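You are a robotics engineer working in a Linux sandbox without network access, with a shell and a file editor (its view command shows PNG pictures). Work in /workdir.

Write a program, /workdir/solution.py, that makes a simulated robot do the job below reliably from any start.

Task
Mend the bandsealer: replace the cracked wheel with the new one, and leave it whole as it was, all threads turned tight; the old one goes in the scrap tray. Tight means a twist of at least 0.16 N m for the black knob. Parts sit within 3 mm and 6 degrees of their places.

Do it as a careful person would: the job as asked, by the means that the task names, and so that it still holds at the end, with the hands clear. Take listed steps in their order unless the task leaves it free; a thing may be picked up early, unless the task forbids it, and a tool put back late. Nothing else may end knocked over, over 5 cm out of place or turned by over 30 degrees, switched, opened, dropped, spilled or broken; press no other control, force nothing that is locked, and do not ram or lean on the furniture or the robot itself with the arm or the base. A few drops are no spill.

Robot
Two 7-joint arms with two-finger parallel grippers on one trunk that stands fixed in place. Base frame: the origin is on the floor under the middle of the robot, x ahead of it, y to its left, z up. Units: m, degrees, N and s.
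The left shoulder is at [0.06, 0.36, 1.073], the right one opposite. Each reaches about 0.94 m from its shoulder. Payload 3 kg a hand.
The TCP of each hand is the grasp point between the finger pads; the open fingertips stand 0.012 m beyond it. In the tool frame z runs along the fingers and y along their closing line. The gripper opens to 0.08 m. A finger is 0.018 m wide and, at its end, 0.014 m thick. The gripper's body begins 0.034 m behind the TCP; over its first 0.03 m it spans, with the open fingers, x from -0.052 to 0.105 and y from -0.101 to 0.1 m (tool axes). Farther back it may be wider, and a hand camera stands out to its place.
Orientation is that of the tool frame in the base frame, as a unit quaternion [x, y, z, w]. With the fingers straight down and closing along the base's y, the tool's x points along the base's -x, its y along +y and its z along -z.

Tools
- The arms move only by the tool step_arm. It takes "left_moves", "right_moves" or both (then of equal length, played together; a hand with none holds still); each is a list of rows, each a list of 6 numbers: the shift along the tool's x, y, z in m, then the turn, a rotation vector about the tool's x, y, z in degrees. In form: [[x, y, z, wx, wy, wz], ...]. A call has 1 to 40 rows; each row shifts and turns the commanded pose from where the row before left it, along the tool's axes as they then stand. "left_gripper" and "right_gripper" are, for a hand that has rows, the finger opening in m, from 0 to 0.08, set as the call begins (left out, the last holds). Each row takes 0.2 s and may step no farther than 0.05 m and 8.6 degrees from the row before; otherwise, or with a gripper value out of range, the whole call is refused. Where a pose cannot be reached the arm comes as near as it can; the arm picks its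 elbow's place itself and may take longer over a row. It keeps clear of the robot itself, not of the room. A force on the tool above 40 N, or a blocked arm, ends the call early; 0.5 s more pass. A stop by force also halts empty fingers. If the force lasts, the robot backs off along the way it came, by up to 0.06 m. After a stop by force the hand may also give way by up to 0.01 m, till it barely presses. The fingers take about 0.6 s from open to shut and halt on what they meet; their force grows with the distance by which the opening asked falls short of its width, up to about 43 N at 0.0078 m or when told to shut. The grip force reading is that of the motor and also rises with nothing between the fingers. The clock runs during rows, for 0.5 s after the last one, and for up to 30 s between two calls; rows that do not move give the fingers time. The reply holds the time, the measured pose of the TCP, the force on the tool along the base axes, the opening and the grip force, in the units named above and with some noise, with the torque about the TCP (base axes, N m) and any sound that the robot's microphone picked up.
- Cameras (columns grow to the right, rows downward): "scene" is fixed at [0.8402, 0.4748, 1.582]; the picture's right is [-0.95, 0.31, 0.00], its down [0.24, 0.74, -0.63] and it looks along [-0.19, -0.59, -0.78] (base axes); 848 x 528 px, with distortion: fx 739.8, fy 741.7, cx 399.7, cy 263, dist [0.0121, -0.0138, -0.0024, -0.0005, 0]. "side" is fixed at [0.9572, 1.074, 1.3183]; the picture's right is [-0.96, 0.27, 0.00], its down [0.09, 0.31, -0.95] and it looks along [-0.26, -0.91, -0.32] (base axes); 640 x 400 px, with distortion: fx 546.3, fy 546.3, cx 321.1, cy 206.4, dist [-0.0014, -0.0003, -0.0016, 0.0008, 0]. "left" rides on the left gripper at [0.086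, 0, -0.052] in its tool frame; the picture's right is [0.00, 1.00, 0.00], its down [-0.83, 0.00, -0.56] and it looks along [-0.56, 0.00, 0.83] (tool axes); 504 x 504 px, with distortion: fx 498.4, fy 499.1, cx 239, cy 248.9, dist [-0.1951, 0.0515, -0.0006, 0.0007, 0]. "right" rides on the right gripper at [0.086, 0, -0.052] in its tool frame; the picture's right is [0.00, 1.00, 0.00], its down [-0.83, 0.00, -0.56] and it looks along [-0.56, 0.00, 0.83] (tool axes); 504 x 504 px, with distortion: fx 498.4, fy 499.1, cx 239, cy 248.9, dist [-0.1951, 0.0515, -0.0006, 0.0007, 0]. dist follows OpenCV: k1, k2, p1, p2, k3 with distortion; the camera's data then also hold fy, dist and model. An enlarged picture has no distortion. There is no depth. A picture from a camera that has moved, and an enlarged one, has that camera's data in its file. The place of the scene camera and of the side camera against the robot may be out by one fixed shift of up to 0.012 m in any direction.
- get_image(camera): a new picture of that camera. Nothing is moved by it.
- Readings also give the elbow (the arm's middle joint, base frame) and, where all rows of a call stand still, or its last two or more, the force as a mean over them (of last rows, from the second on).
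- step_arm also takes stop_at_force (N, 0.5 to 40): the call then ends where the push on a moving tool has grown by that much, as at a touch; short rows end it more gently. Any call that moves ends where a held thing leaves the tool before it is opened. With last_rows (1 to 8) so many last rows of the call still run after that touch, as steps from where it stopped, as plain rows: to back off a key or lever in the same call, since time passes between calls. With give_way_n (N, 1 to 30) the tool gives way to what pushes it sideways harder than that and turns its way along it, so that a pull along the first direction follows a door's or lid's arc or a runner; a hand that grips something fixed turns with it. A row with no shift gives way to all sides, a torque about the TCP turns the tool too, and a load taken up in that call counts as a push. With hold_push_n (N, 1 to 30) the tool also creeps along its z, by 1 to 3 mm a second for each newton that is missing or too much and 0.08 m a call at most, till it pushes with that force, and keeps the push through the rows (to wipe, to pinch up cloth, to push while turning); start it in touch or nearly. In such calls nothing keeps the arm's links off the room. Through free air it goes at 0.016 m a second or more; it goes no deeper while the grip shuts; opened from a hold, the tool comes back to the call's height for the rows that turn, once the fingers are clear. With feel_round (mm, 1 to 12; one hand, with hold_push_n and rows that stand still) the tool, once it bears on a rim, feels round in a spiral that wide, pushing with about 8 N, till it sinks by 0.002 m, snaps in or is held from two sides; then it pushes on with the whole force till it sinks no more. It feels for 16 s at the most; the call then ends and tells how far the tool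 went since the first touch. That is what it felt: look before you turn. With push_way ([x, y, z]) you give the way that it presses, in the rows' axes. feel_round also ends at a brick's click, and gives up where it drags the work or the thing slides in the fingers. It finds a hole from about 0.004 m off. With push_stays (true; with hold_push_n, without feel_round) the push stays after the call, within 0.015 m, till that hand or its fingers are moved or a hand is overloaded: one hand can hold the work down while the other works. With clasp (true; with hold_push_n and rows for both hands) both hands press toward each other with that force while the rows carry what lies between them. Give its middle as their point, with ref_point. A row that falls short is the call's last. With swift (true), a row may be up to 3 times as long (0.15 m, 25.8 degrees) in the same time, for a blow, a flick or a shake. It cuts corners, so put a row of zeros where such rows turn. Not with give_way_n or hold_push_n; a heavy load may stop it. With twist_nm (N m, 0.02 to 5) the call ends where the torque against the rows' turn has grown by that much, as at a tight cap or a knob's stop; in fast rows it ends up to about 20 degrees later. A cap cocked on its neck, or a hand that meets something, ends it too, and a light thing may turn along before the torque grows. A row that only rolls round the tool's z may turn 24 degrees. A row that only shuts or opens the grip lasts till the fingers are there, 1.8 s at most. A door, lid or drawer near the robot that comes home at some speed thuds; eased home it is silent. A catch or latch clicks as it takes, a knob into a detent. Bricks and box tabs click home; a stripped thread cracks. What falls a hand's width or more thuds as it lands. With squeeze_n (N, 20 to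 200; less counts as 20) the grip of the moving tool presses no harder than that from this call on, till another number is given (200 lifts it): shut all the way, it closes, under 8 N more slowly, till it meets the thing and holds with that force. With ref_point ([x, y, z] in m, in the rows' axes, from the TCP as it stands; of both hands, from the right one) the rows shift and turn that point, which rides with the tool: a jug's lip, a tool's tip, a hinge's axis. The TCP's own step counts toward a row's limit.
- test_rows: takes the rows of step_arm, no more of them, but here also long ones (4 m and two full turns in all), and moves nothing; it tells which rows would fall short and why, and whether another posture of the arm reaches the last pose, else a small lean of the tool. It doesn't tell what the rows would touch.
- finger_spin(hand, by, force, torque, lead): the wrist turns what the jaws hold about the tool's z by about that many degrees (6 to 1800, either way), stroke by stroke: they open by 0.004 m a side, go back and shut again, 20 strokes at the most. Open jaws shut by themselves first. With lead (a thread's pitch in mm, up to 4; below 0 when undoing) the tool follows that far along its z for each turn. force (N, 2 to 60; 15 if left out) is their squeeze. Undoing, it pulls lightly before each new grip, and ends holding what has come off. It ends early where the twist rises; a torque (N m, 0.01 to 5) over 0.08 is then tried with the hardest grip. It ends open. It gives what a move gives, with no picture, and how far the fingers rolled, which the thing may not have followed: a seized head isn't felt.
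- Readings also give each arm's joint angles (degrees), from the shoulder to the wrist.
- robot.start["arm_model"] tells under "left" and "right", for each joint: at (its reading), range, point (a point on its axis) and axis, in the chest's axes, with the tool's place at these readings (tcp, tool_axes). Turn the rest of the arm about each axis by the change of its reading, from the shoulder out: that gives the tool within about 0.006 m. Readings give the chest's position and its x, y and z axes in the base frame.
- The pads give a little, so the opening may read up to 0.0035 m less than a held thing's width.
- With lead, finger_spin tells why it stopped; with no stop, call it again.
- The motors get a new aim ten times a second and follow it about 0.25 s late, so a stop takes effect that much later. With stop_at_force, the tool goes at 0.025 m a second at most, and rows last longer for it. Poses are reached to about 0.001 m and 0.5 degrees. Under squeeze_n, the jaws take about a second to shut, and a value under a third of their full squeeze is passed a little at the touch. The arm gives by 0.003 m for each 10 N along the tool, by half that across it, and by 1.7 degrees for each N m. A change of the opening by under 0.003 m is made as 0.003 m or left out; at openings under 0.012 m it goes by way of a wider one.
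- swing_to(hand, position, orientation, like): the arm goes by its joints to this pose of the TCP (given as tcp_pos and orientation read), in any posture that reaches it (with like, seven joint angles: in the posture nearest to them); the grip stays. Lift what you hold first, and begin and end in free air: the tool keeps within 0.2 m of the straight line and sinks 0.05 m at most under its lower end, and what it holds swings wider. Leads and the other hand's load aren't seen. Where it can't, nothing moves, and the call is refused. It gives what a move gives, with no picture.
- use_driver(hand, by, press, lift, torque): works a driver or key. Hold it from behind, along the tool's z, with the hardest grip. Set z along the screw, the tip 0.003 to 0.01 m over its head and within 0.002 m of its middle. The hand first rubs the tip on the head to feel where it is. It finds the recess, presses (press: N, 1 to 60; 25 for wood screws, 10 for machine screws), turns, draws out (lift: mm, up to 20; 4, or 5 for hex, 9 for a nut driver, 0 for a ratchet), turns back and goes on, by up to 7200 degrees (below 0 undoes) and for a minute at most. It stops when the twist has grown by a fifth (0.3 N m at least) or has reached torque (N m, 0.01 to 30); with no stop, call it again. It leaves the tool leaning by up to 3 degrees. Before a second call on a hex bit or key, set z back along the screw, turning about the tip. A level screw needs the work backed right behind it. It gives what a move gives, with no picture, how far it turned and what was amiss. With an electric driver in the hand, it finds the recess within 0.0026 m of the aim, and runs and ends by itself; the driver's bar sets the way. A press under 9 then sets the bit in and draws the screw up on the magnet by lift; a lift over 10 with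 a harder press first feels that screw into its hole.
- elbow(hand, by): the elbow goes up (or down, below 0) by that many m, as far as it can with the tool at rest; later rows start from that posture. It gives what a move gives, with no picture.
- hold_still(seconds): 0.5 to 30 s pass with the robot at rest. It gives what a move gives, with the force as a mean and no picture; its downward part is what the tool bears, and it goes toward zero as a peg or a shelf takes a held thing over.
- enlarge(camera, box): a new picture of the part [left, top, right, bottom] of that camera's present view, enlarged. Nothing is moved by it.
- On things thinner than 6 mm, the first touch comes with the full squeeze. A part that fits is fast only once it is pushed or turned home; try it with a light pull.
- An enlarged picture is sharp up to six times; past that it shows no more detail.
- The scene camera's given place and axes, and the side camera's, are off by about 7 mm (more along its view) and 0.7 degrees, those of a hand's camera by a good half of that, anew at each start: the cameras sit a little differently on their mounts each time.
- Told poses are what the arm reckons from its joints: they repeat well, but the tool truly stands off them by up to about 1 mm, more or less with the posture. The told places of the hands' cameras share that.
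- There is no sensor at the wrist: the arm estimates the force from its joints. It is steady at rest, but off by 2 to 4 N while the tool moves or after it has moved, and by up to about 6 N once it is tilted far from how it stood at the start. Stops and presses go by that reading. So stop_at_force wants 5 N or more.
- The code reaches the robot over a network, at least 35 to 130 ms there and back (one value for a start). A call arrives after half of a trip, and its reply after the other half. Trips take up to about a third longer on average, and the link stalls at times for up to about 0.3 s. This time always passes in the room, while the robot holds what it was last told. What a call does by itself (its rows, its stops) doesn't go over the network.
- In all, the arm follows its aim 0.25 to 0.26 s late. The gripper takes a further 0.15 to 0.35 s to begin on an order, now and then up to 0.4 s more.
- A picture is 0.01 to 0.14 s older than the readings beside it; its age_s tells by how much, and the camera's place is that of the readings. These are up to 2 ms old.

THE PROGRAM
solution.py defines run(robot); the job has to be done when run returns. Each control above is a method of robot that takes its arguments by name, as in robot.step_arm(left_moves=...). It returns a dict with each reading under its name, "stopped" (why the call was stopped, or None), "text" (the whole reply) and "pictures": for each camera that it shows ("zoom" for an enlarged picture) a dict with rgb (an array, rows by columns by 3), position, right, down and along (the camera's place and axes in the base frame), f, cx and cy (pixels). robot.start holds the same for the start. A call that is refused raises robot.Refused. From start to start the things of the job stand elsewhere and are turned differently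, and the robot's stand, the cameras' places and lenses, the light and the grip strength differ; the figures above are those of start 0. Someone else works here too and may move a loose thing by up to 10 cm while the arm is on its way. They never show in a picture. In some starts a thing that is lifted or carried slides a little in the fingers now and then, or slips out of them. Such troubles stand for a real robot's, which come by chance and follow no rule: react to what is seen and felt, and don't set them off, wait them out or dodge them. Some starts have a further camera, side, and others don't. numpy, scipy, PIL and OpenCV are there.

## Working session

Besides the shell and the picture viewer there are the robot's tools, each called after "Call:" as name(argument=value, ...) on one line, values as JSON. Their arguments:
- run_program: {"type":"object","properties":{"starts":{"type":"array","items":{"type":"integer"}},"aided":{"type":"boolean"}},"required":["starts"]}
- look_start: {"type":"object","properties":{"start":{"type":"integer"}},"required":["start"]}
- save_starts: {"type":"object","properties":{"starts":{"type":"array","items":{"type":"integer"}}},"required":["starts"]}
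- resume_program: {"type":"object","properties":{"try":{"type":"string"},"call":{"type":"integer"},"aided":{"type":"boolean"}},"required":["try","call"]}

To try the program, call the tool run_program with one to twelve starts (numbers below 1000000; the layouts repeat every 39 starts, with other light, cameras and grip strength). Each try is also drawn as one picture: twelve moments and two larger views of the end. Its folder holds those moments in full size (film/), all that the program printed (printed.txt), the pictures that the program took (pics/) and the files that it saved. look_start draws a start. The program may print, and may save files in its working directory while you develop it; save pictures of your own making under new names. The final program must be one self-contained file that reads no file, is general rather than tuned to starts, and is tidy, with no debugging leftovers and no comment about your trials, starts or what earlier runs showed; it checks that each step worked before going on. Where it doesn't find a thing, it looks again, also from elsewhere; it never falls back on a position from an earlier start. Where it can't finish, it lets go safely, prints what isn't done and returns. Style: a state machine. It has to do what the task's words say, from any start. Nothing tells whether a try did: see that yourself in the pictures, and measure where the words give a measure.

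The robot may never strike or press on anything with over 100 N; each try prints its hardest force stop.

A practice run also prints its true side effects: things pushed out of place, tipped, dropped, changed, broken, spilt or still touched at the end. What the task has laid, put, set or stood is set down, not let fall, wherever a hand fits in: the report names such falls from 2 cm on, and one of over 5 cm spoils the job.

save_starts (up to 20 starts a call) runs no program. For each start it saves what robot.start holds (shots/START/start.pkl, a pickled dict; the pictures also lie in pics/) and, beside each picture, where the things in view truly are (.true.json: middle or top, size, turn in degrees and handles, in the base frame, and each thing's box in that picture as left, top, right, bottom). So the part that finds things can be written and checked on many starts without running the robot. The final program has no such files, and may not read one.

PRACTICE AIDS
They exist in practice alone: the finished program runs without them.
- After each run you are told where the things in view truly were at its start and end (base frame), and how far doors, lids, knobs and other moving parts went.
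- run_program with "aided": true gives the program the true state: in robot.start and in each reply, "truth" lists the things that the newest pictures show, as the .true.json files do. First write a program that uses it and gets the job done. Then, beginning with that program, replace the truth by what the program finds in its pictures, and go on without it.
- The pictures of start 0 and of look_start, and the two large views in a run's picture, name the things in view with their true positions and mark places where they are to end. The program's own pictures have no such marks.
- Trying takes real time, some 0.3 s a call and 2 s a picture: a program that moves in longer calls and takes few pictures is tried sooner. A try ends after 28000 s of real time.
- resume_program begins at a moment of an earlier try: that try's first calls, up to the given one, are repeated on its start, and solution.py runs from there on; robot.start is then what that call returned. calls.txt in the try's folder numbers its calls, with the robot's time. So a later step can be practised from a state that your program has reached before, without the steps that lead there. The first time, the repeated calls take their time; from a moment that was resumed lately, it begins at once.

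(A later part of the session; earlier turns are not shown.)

View /workdir/v/scene0.jpg

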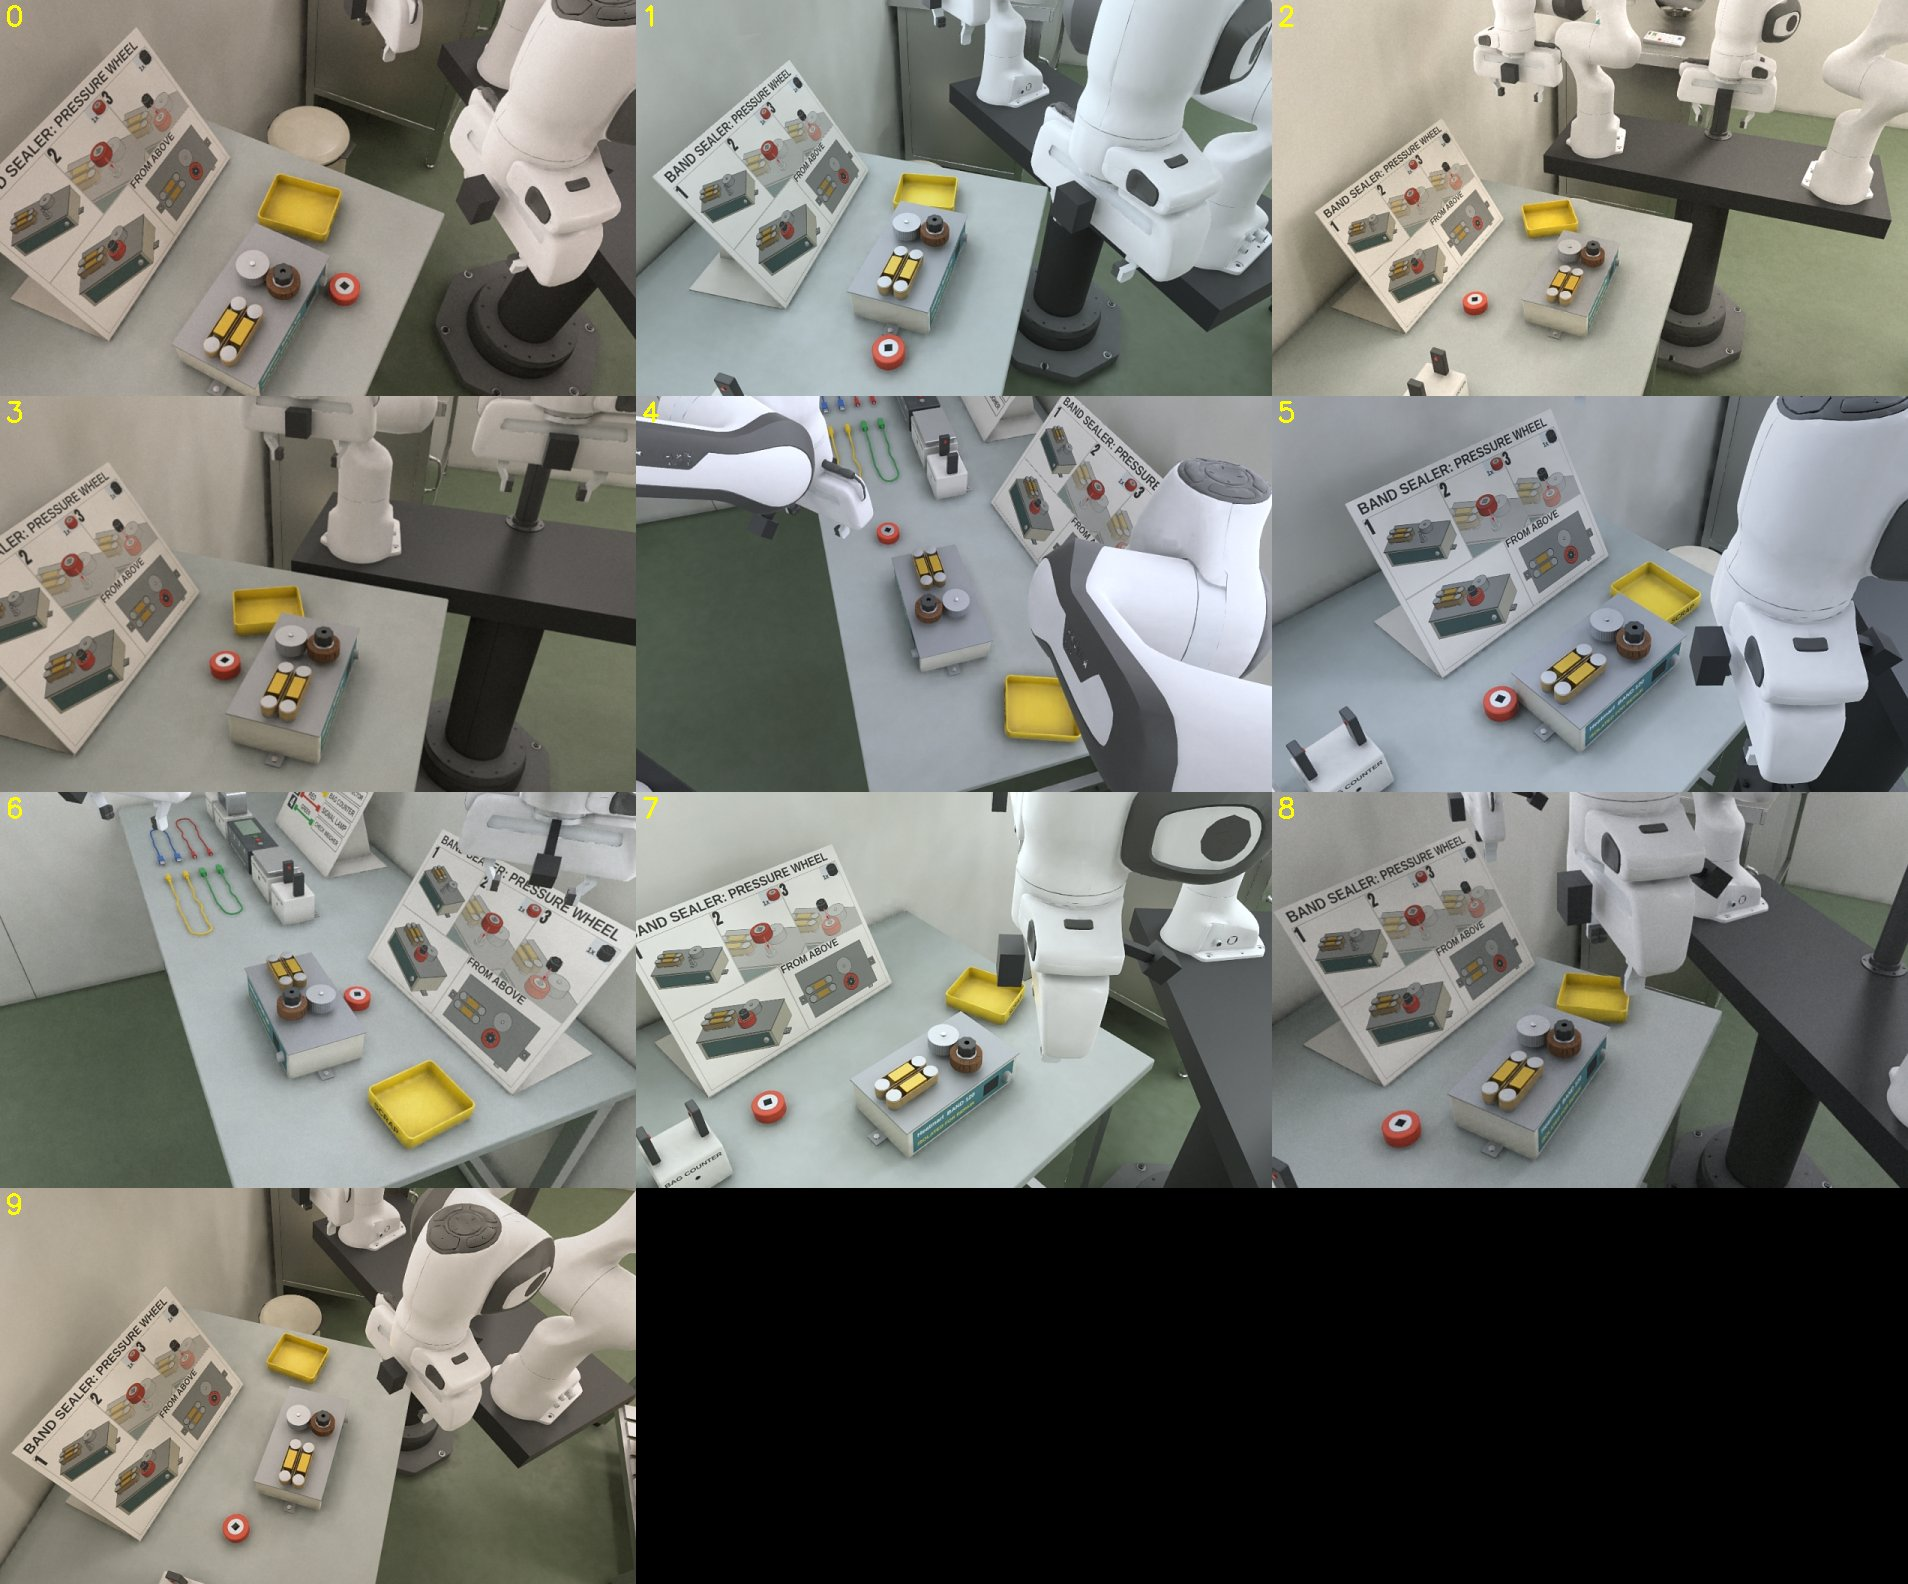

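View /workdir/v/scene10.jpg

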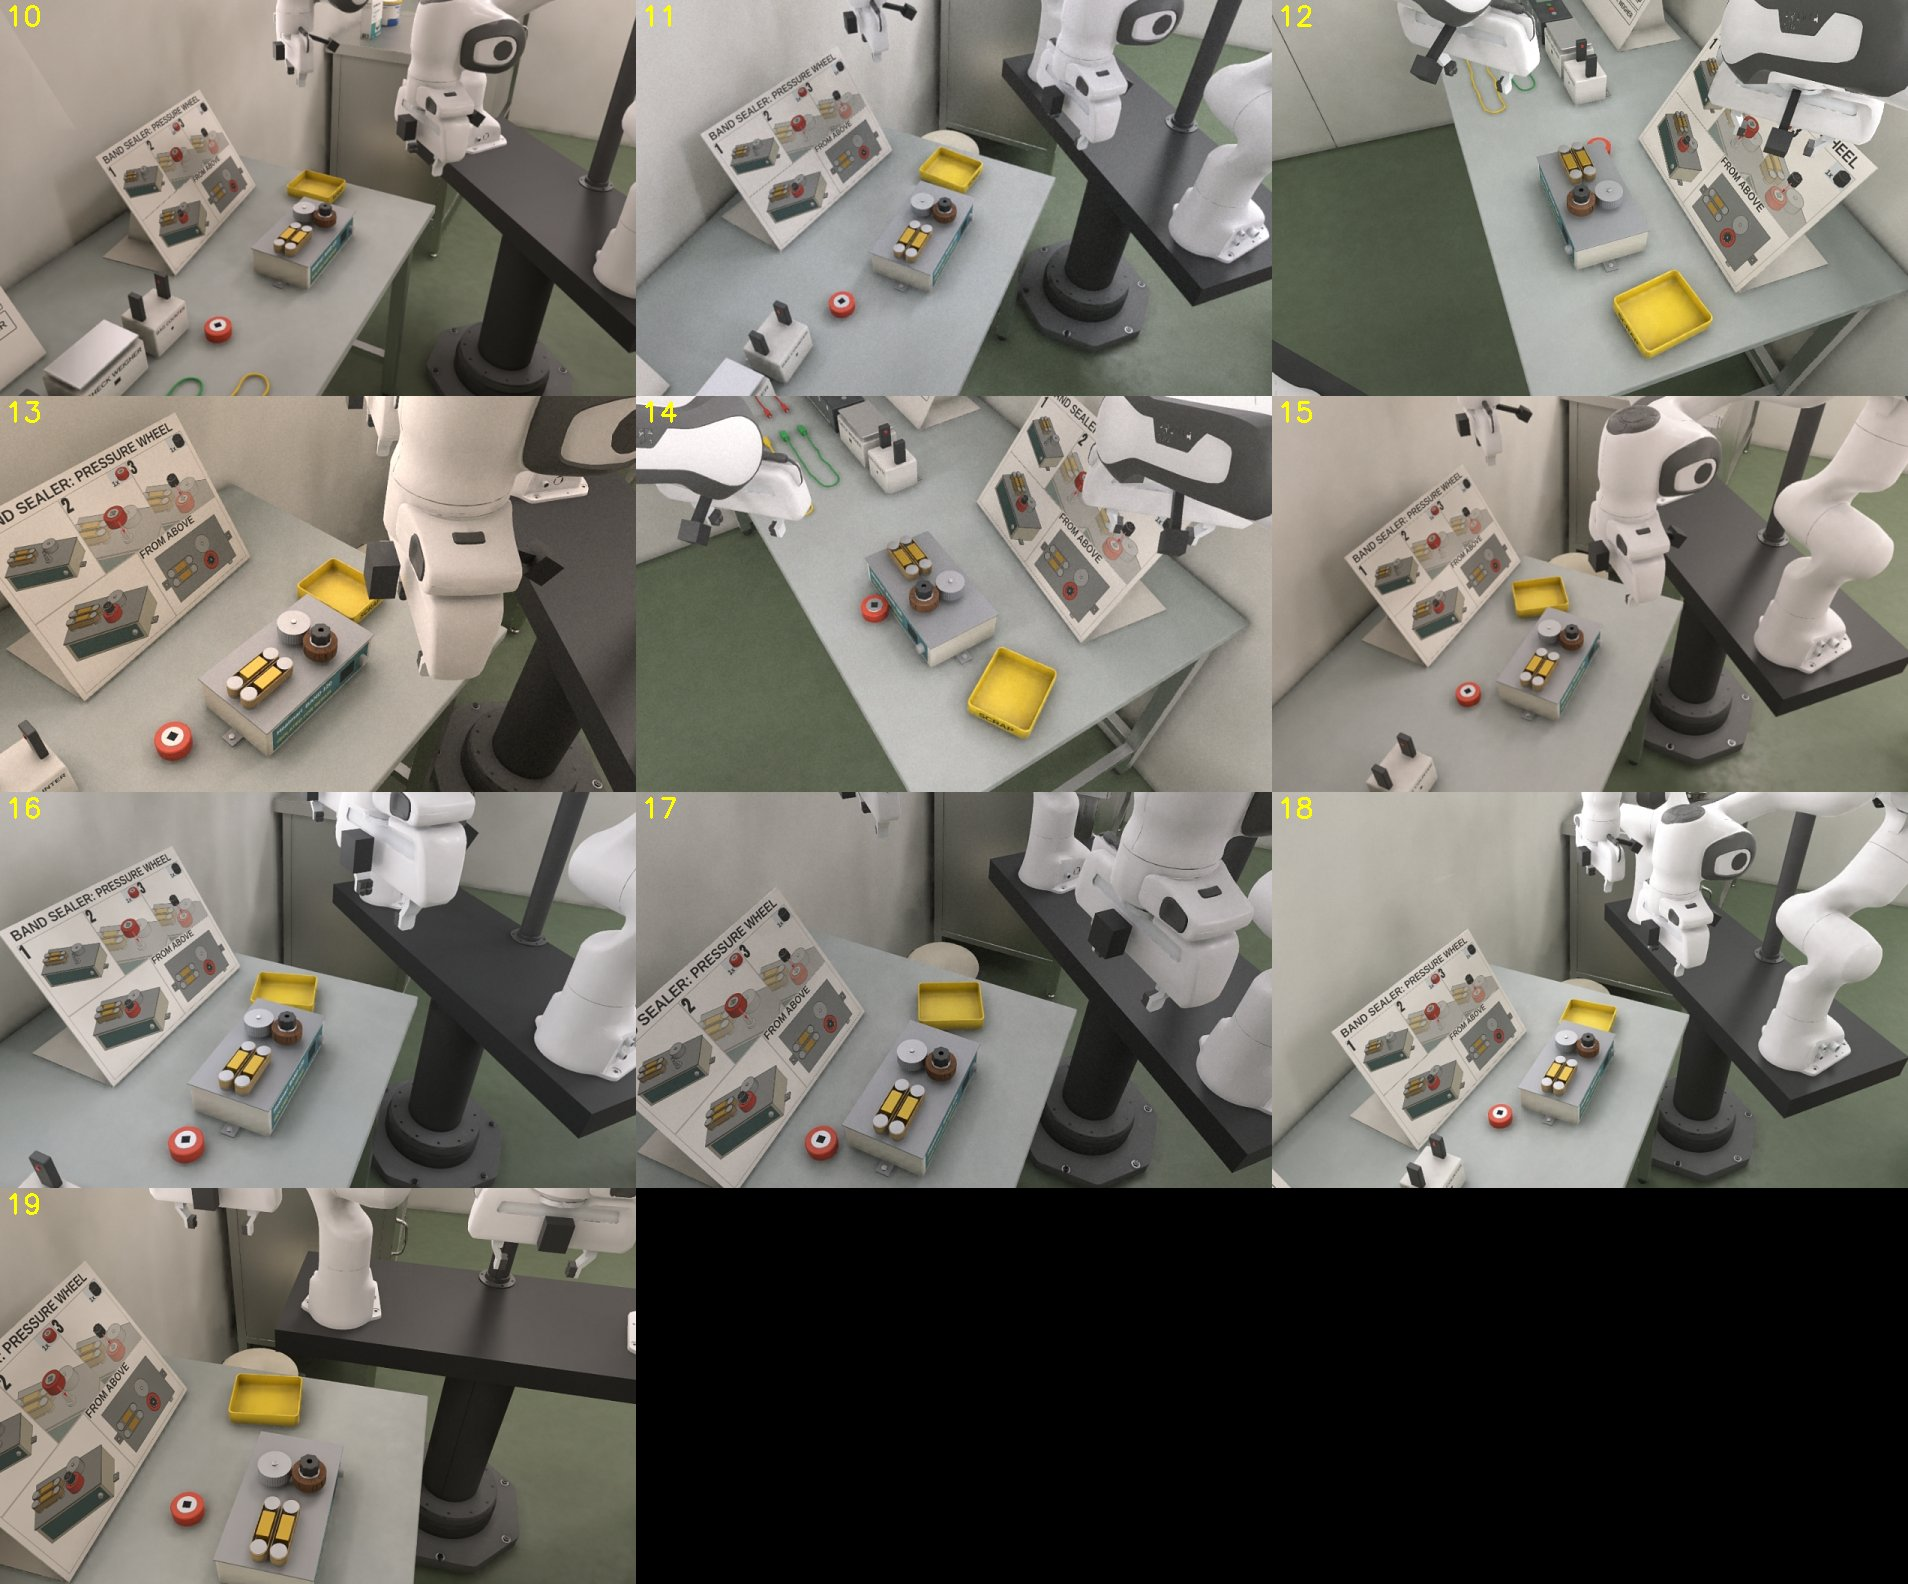

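View /workdir/v/scene20.jpg

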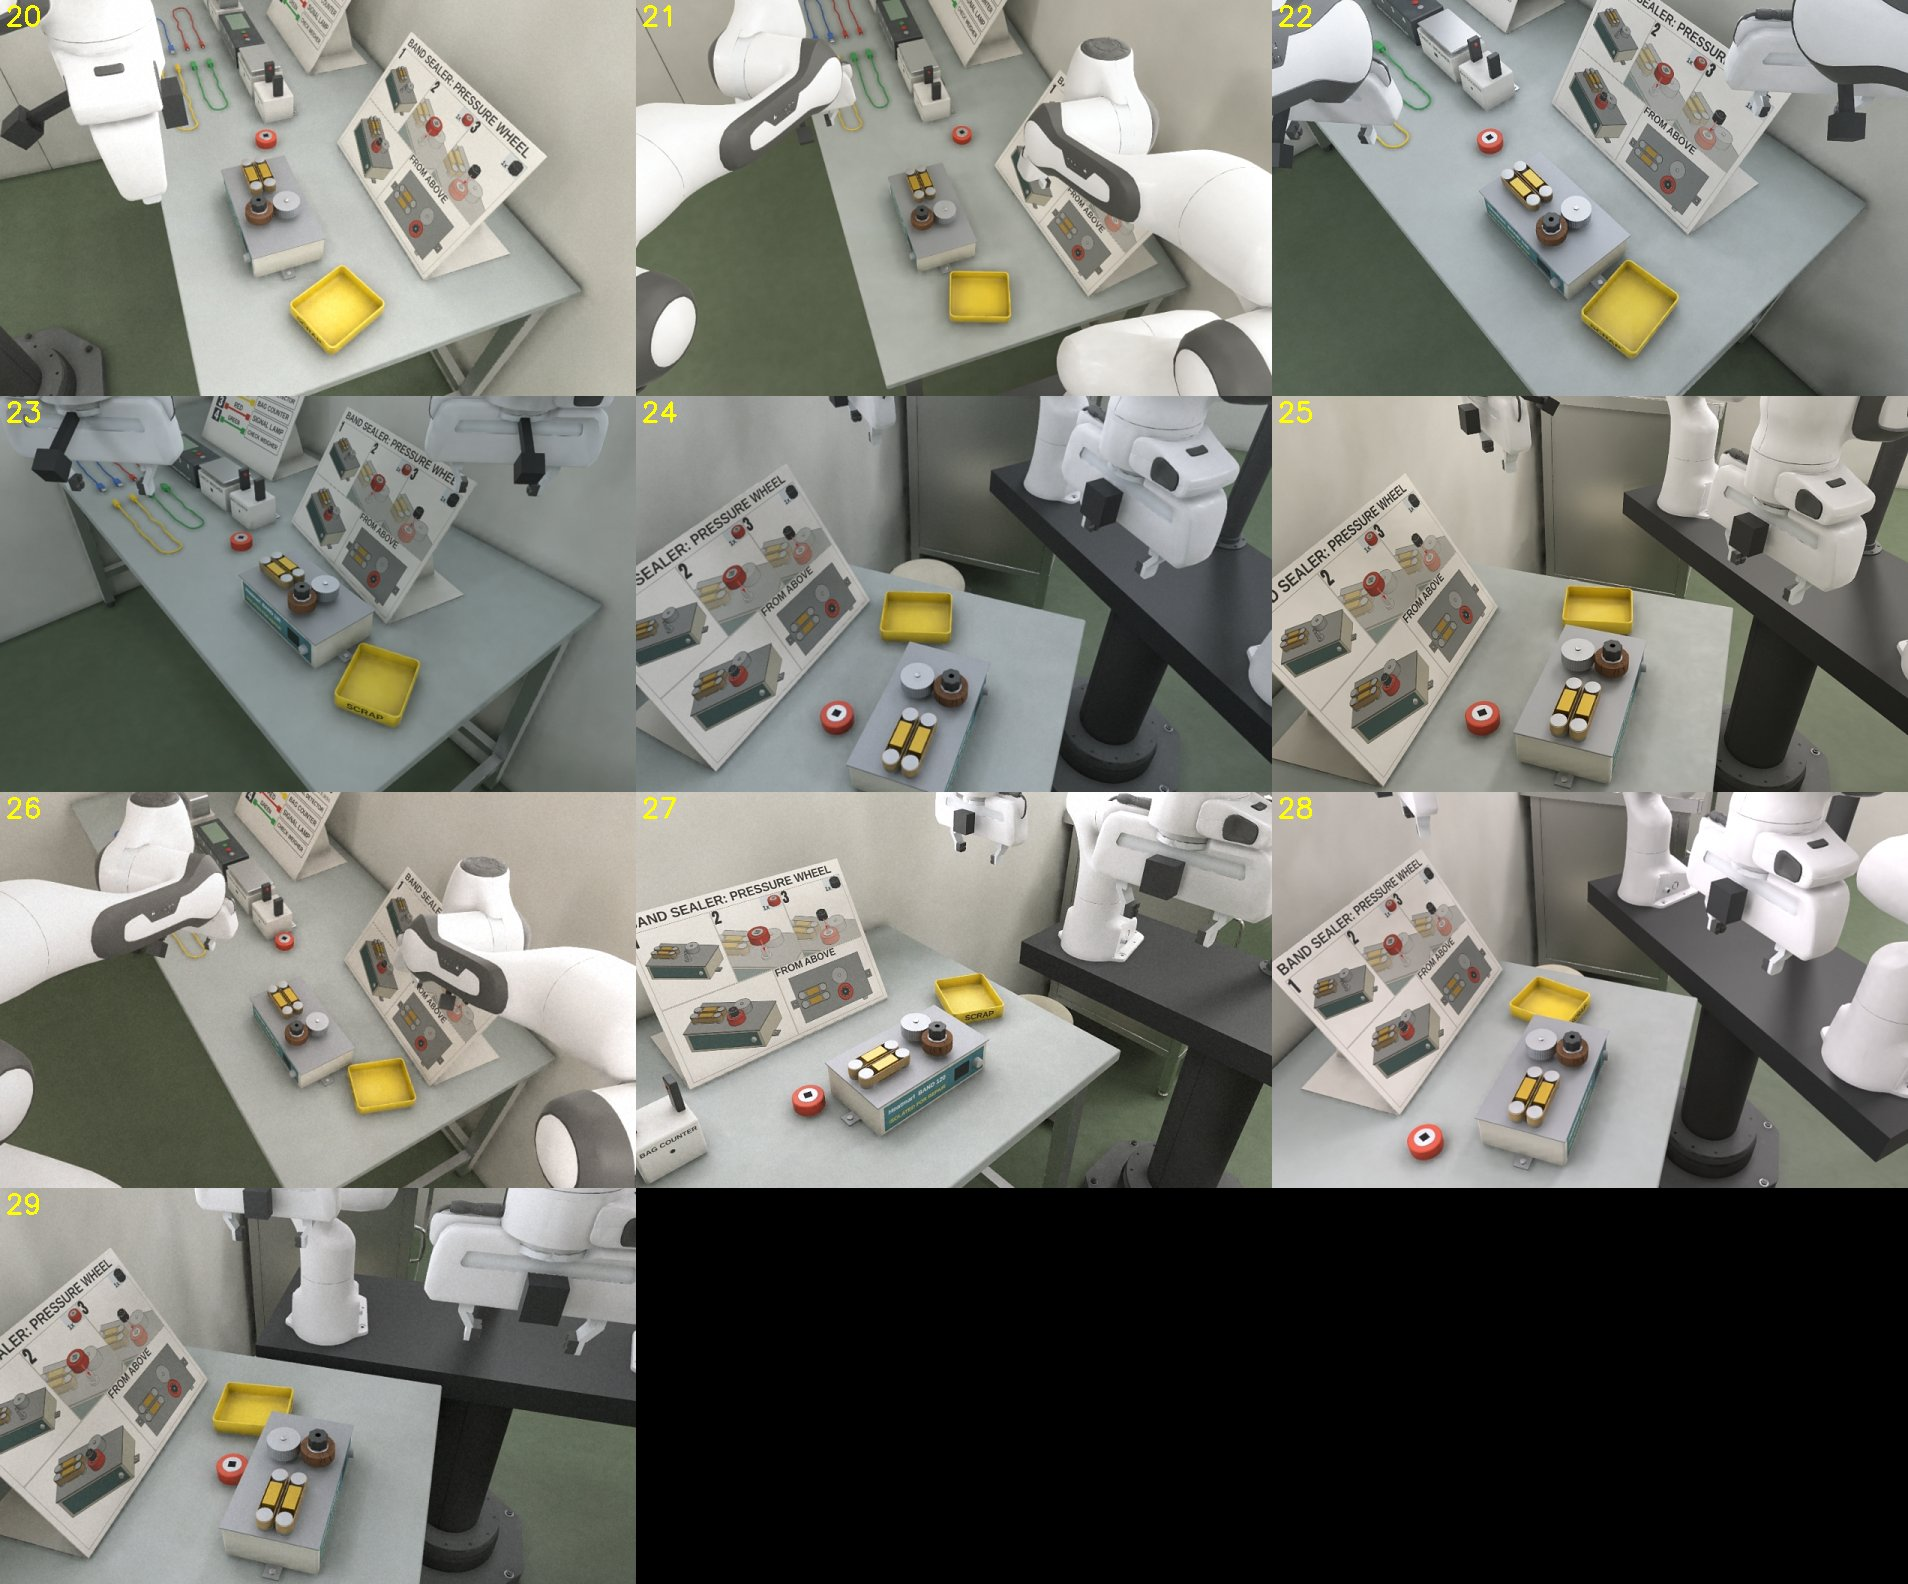

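View /workdir/v/scene30.jpg

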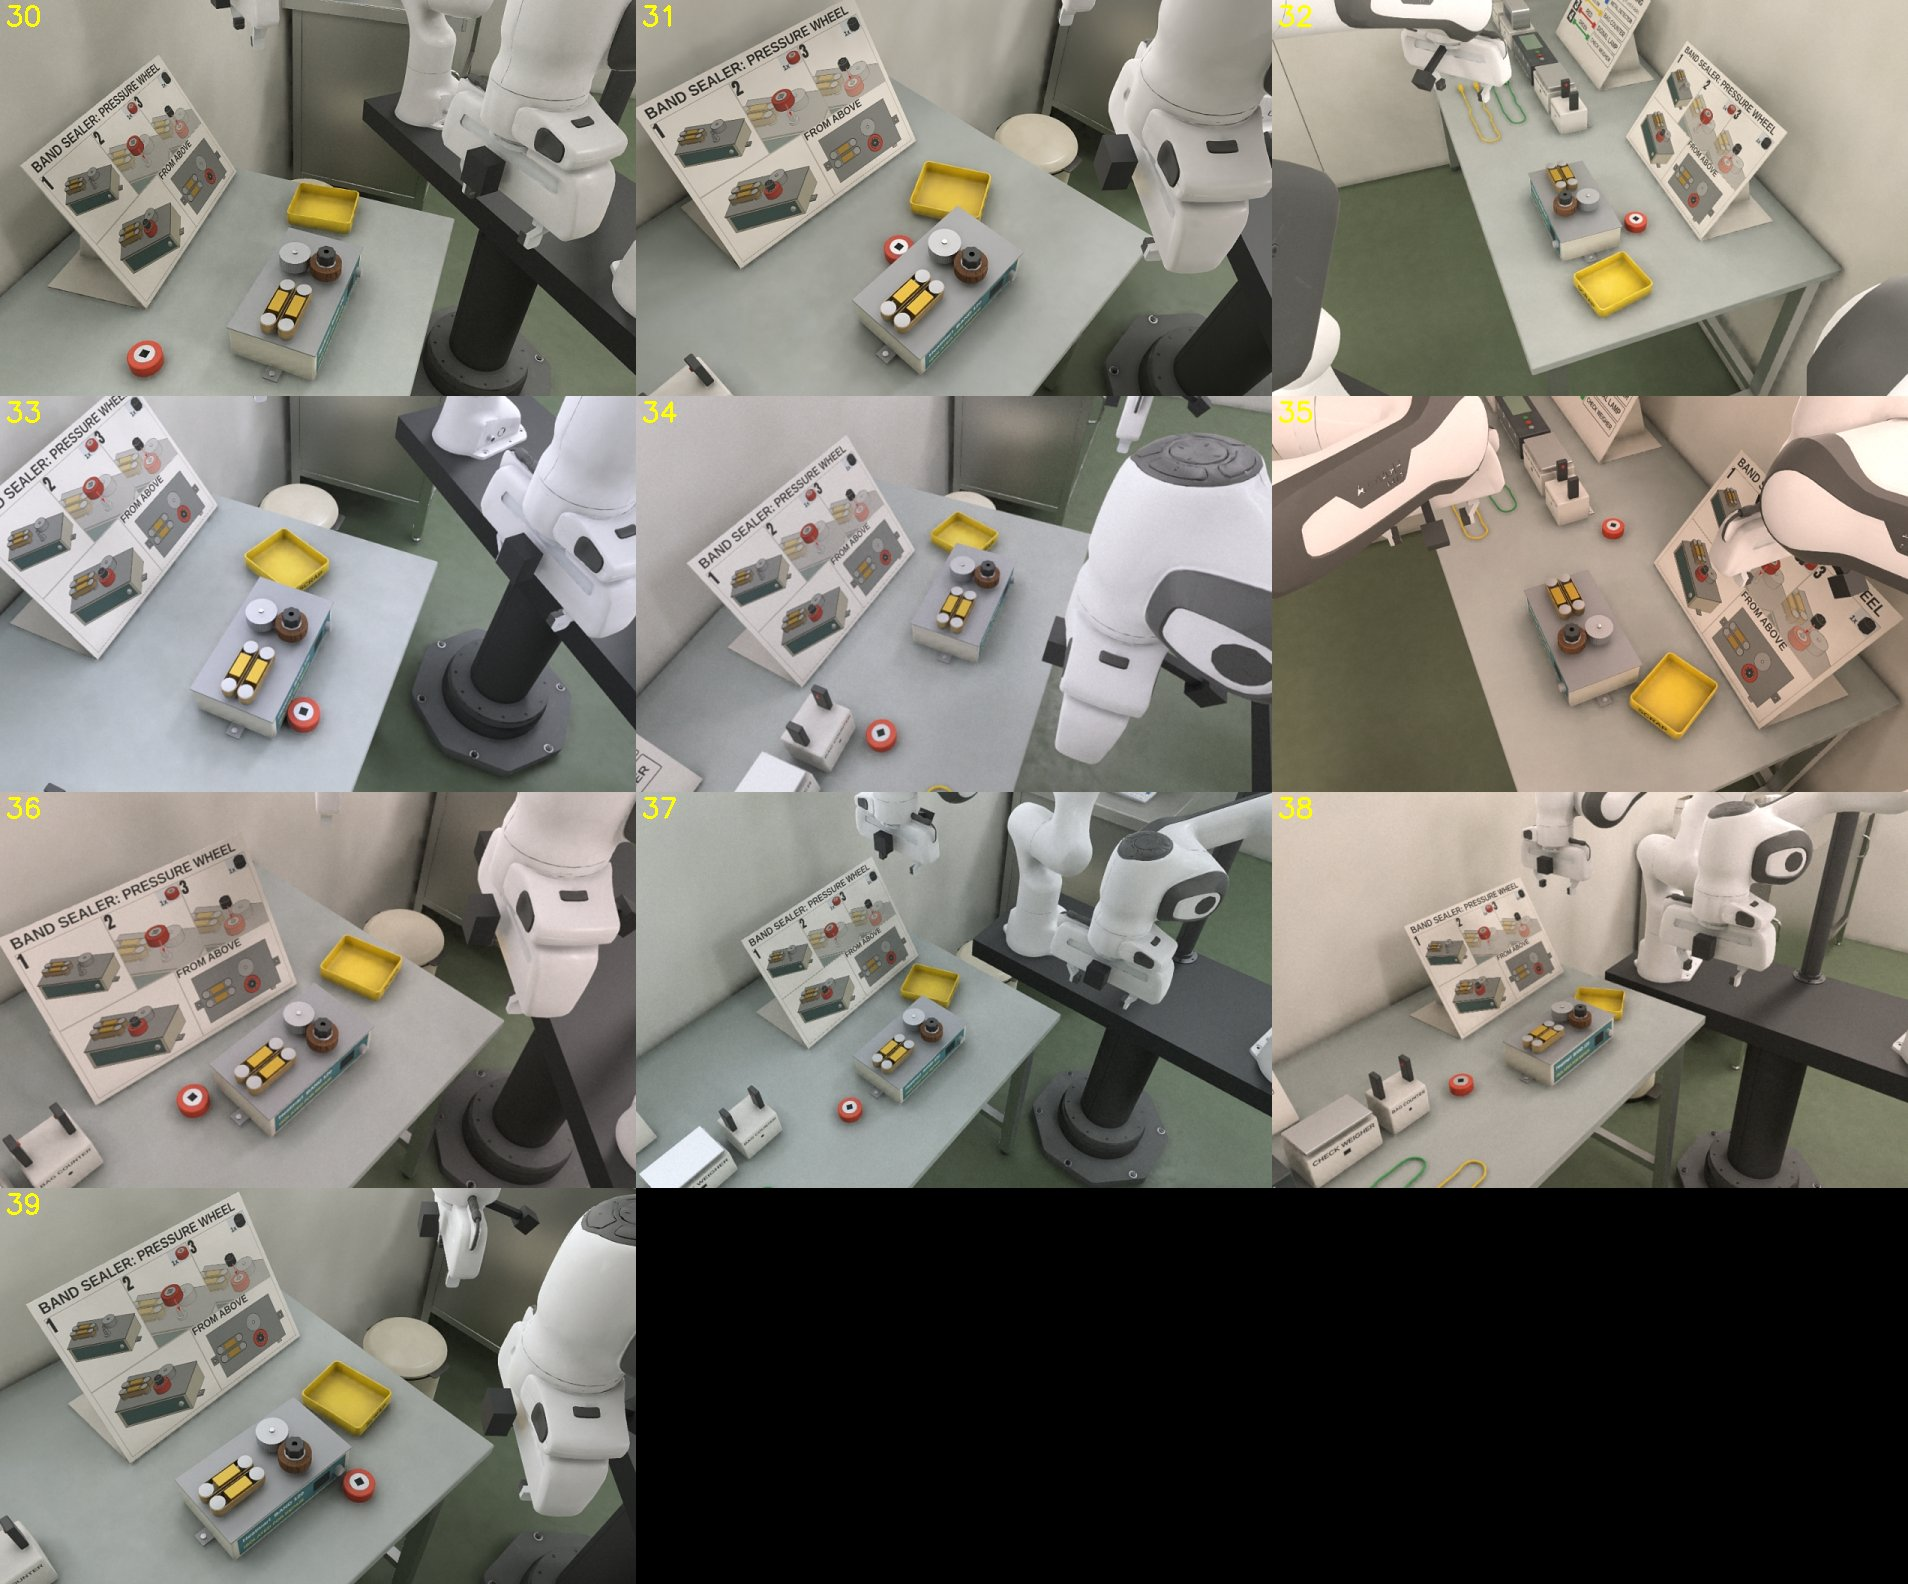

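```bash
cd /workdir; cat > lib0.py <<'E'
import numpy as np, cv2, pickle
from scipy.spatial.transform import Rotation as Rot
def down(yaw, lean=0.0):
    R=Rot.from_euler('z',yaw,degrees=True)*Rot.from_euler('y',-lean,degrees=True)*Rot.from_quat([0,1,0,0])
    return R.as_matrix()
class X:
    def __init__(s,robot):
        s.r=robot; s.last=robot.start; s.n=0; s.shots=[]
    def pose(s,h):
        return np.array(s.last[h+'_tcp_pos']),Rot.from_quat(s.last[h+'_orientation']).as_matrix()
    def call(s,name,show=True,**k):
        r=getattr(s.r,name)(**k)
        if 'left_tcp_pos' in r or 'right_tcp_pos' in r: s.last={**s.last,**r}
        if show:
            h=getattr(s,'h','left')
            extra=[l for l in r['text'].split('\n') if not l.startswith(('left_','right_','chest','time'))]
            print(name,{a:b for a,b in k.items() if 'moves' not in a},'t',r.get('time'),*[r.get(h+'_'+q) for q in ('tcp_pos','orientation','ft_force','moment','opening','grip_force')],'q7',(r.get(h+'_joint angles') or [0])[-1],r['stopped'],extra,list(r.get('pictures',{})))
        return r
    def rows(s,h,p,R,step=0.04,turn=8.0):
        p0,R0=s.pose(h)
        w=Rot.from_matrix(R0.T@R).as_rotvec()
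        n=int(max(1,np.ceil(np.linalg.norm(p-p0)/step),np.ceil(np.degrees(np.linalg.norm(w))/turn)))
        rows=[];Rk=R0
        for i in range(n):
            rows.append([*map(float,Rk.T@(p-p0)/n),*map(float,np.degrees(w)/n)])
            Rk=Rk@Rot.from_rotvec(w/n).as_matrix()
        return rows
    def go(s,h,p,R,grip=None,step=0.04,turn=8.0,**k):
        s.h=h
        rows=s.rows(h,np.array(p,float),R,step,turn)
        k[h+'_moves']=rows
        if grip is not None: k[h+'_gripper']=grip
        return s.call('step_arm',**k)
    def grip(s,h,w,**k):
        s.h=h
        return s.call('step_arm',**{h+'_moves':[[0]*6],h+'_gripper':w},**k)
    def pic(s,cam,tag=''):
        r=s.call('get_image',show=False,camera=cam)
        p=r['pictures'][cam]
        s.shots.append(dict(tag=tag,cam=cam,pic=p,state={k:v for k,v in s.last.items() if k not in('pictures','arm_model')},truth=r.get('truth')))
        return p
    def zoom(s,cam,box,tag=''):
        r=s.call('enlarge',show=False,camera=cam,box=[int(b) for b in box])
        p=r['pictures']['zoom']
        s.shots.append(dict(tag=tag,cam=cam,box=box,pic=p,state={k:v for k,v in s.last.items() if k not in('pictures','arm_model')},truth=r.get('truth')))
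        return p
    def save(s,name='shots.pkl'):
        pickle.dump(s.shots,open(name,'wb'))
def proj(c,P):
    d=np.asarray(P,float)-c['position']
    x=d@c['right']/(d@c['along']);y=d@c['down']/(d@c['along'])
    k1,k2,p1,p2,k3=c.get('dist',[0]*5)
    r2=x*x+y*y;g=1+k1*r2+k2*r2*r2+k3*r2**3
    return np.stack([c['cx']+c['f']*(x*g+2*p1*x*y+p2*(r2+2*x*x)),c['cy']+c.get('fy',c['f'])*(y*g+p1*(r2+2*y*y)+2*p2*x*y)],-1)
def truth(r,name):
    for t in r['truth']:
        if t['name']==name: return t
E
cat lib0.py > solution.py; cat >> solution.py <<'E'
def run(robot):
    x=X(robot)
    print(robot.start['truth'])
    K=np.array([0.552,0.169,0.846])
    x.zoom('scene',[20,80,320,420])
    x.go('left',K+[0,0,0.12],down(-45))
    c=x.pic('left')
    x.go('left',K+[0,0,0.06],down(-45))
    c=x.pic('left')
    u=proj(c,K)
    z=x.zoom('left',[u[0]-100,u[1]-100,u[0]+100,u[1]+100])
    print({k:v for k,v in z.items() if k!='rgb'},z['rgb'].shape)
    x.go('left',K+[0,0,0.06],down(45))
    c=x.pic('left')
    x.go('left',K+[0.05,0.05,0.2],down(45,-34))
    c=x.pic('left')
    x.go('left',K+[0.05,-0.05,0.2],down(-45,30))
    c=x.pic('left')
    x.save()
E
```

```text
(no output)
```

Call:
run_program(starts=[1], aided=true)

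```text
start 1: the program ran to its end; ended at 13 s after 12 calls; force stops 0; side effects: none; picture: runs/003_start1/film.png
truly, at the start (base frame, m): new wheel middle [0.706, 0.311, 0.752], turned -22.0 degrees; black knob middle [0.552, 0.169, 0.846], turned -135.0 degrees; cracked wheel middle [0.552, 0.169, 0.824], turned -135.0 degrees; band scrap top [0.481, -0.012, 0.744], turned -125.0 degrees; scrap tray middle [0.481, -0.012, 0.755], turned -125.0 degrees
truly, at the end (base frame, m): new wheel middle [0.706, 0.311, 0.752], turned -22.0 degrees; black knob middle [0.552, 0.169, 0.846], turned -135.0 degrees; cracked wheel middle [0.552, 0.169, 0.824], turned -135.0 degrees; band scrap top [0.481, -0.012, 0.744], turned -125.0 degrees; band sealer leaflet middle [0.768, -0.076, 0.873], turned -131.0 degrees; scrap tray middle [0.481, -0.012, 0.755], turned -125.0 degrees
[{'name': 'new wheel', 'centre': [0.706, 0.311, 0.752], 'size': [0.052, 0.052, 0.024], 'yaw': -22.0, 'tilt': 0, 'foot_top_z': [0.74, 0.764]}, {'name': 'black knob', 'centre': [0.552, 0.169, 0.846], 'size': [0.03, 0.03, 0.02], 'yaw': -135.0, 'tilt': 0, 'foot_top_z': [0.836, 0.856]}, {'name': 'cracked wheel', 'centre': [0.552, 0.169, 0.824], 'size': [0.052, 0.052, 0.024], 'yaw': -135.0, 'tilt': 0, 'foot_top_z': [0.812, 0.836]}, {'name': 'band scrap', 'top': [0.481, -0.012, 0.744], 'size': [0.104, 0.124], 'yaw': -125.0}, {'name': 'scrap tray', 'centre': [0.481, -0.012, 0.755], 'size': [0.11, 0.13, 0.03], 'yaw': -125.0, 'tilt': 0, 'foot_top_z': [0.74, 0.77]}]
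step_arm {} t 3.1 [0.5525, 0.1696, 0.966] [0.381, 0.925, -0.002, 0.001] [-1.2, 1.0, -0.6] [-0.18, -0.16, 0.12] 0.0799 0.1 q7 -22.4 None ["left joints allow a turn about the tool's z of: [190.0, -140.0]"] []
step_arm {} t 4.2 [0.5521, 0.1692, 0.9066] [0.385, 0.923, 0.003, 0.0] [-1.2, 0.7, 0.0] [-0.13, -0.28, 0.12] 0.0799 0.0 q7 -19.7 None ["left joints allow a turn about the tool's z of: [220.0, -140.0]"] []
{'position': array([0.4917, 0.2287, 0.9551]), 'right': array([0.71  , 0.7042, 0.0062]), 'down': array([ 0.5798, -0.5896,  0.5624]), 'along': array([ 0.3997, -0.3956, -0.8269]), 'f': 1228.3, 'cx': 252.1, 'cy': 172.6, 'age_s': 0.027} (504, 504, 3)
step_arm {} t 7.4 [0.5519, 0.1695, 0.9065] [-0.383, 0.924, -0.002, 0.0] [-0.4, 1.0, -1.1] [-0.21, -0.09, 0.26] 0.0799 0.0 q7 67.7 None ["left joints allow a turn about the tool's z of: [310.0, -50.0]"] []
step_arm {} t 9.1 [0.6018, 0.2182, 1.0456] [-0.366, 0.884, -0.11, -0.27] [-1.7, 1.3, 0.3] [-0.22, -0.19, 0.36] 0.0799 0.0 q7 44.9 None ["left joints allow a turn about the tool's z of: [260.0, -70.0]"] []
step_arm {} t 13.2 [0.6025, 0.1188, 1.0466] [0.368, 0.894, -0.099, 0.238] [-0.6, 1.7, -0.1] [-0.43, -0.25, 0.19] 0.0799 0.0 q7 -43.8 None ["left joints allow a turn about the tool's z of: [160.0, -160.0]"] []
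```

```bash
cd /workdir; ls -R runs/003_start1 | head -60; cat runs/003_start1/calls.txt | cut -c1-200
```

```text
runs/003_start1:
calls.txt
film
film.png
pics
printed.txt
shots.pkl
solution.py

runs/003_start1/film:
00_0s.png
01_0s.png
02_7s.png
03_7s.png
04_7s.png
05_7s.png
06_13s.png
07_13s.png
08_13s.png
09_13s.png
10_13s.png
11_13s.png

runs/003_start1/pics:
000_left.json
000_left.png
000_right.json
000_right.png
000_scene.json
000_scene.png
000_side.json
000_side.png
001_zoom.json
001_zoom.png
003_left.json
003_left.png
005_left.json
005_left.png
006_zoom.json
006_zoom.png
009_left.json
009_left.png
011_left.json
011_left.png
014_left.json
014_left.png
1 0.1 s enlarge
2 3.1 s step_arm
3 3.1 s get_image
4 4.2 s step_arm
5 4.3 s get_image
6 4.3 s enlarge
7 7.4 s step_arm
8 7.4 s get_image
9 9.1 s step_arm
10 9.1 s get_image
11 13.2 s step_arm
12 13.3 s get_image
```

```bash
cd /workdir; cat > m.py <<'E'
import sys,cv2,numpy as np
# m.py out cols size files...
out,cols,size=sys.argv[1],int(sys.argv[2]),int(sys.argv[3])
T=[]
for f in sys.argv[4:]:
    im=cv2.imread(f); s=size/max(im.shape[:2])
    im=cv2.resize(im,None,fx=s,fy=s,interpolation=cv2.INTER_AREA if s<1 else cv2.INTER_CUBIC)
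    t=np.zeros((size,size,3),np.uint8); t[:im.shape[0],:im.shape[1]]=im[:size,:size]
    cv2.putText(t,f.split('/')[-1][:-4],(3,14),0,0.5,(0,255,255),1)
    T.append(t)
while len(T)%cols:T.append(np.zeros_like(T[0]))
cv2.imwrite(out,np.vstack([np.hstack(T[i:i+cols]) for i in range(0,len(T),cols)]),[1,90])
E
cd runs/003_start1/pics; python3 /workdir/m.py /workdir/v/a.jpg 3 504 001_zoom.png 005_left.png 006_zoom.png 009_left.png 011_left.png 014_left.png
```

```text
(no output)
```

View /workdir/v/a.jpg

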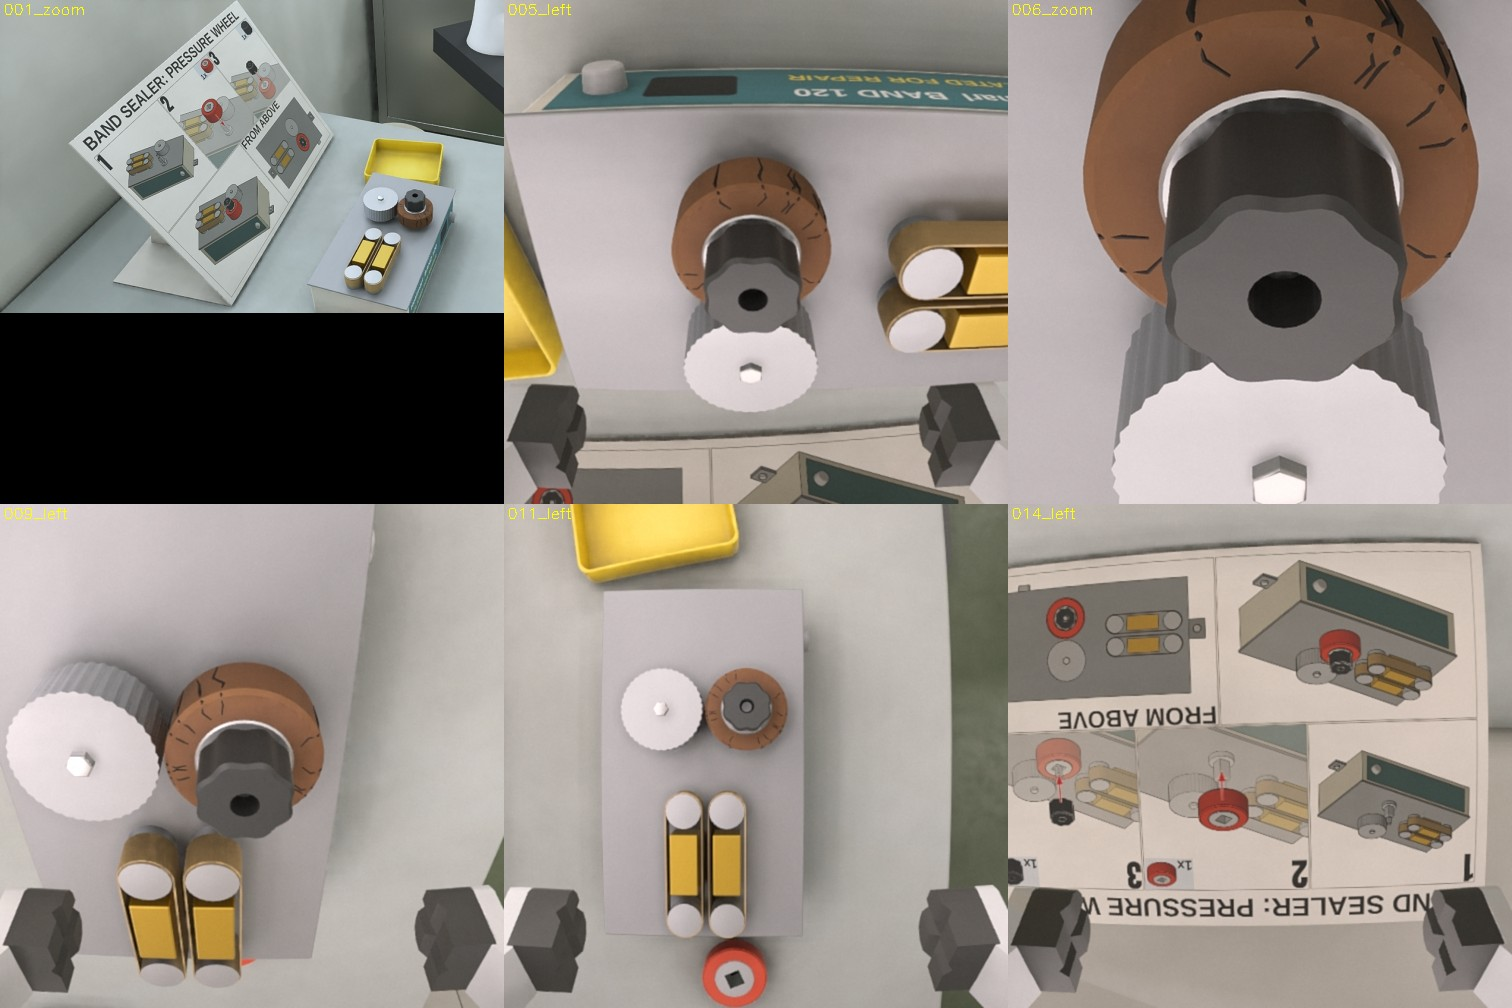

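```bash
cd /workdir; cat lib0.py > solution.py; cat >> solution.py <<'E'
def run(robot):
    x=X(robot)
    K=np.array([0.552,0.169,0.846])
    x.go('left',K+[0,0,0.06],down(-45),grip=0.05)
    x.go('left',K+[0,0,0.005],down(-45),step=0.01)
    x.pic('left')
    x.grip('left',0.0,squeeze_n=25)
    x.pic('left')
    for i in range(6):
        r=x.call('finger_spin',hand='left',by=-360,force=25,lead=-1.25)
        x.pic('left'); print(truth(x.shots[-1],'black knob'))
        if r['left_opening']<0.032: break
    p,R=x.pose('left')
    x.go('left',p+[0,0,0.03],R,step=0.005,stop_at_force=10)
    x.pic('left'); print(truth(x.shots[-1],'black knob'))
    x.save()
E
```

```text
(no output)
```

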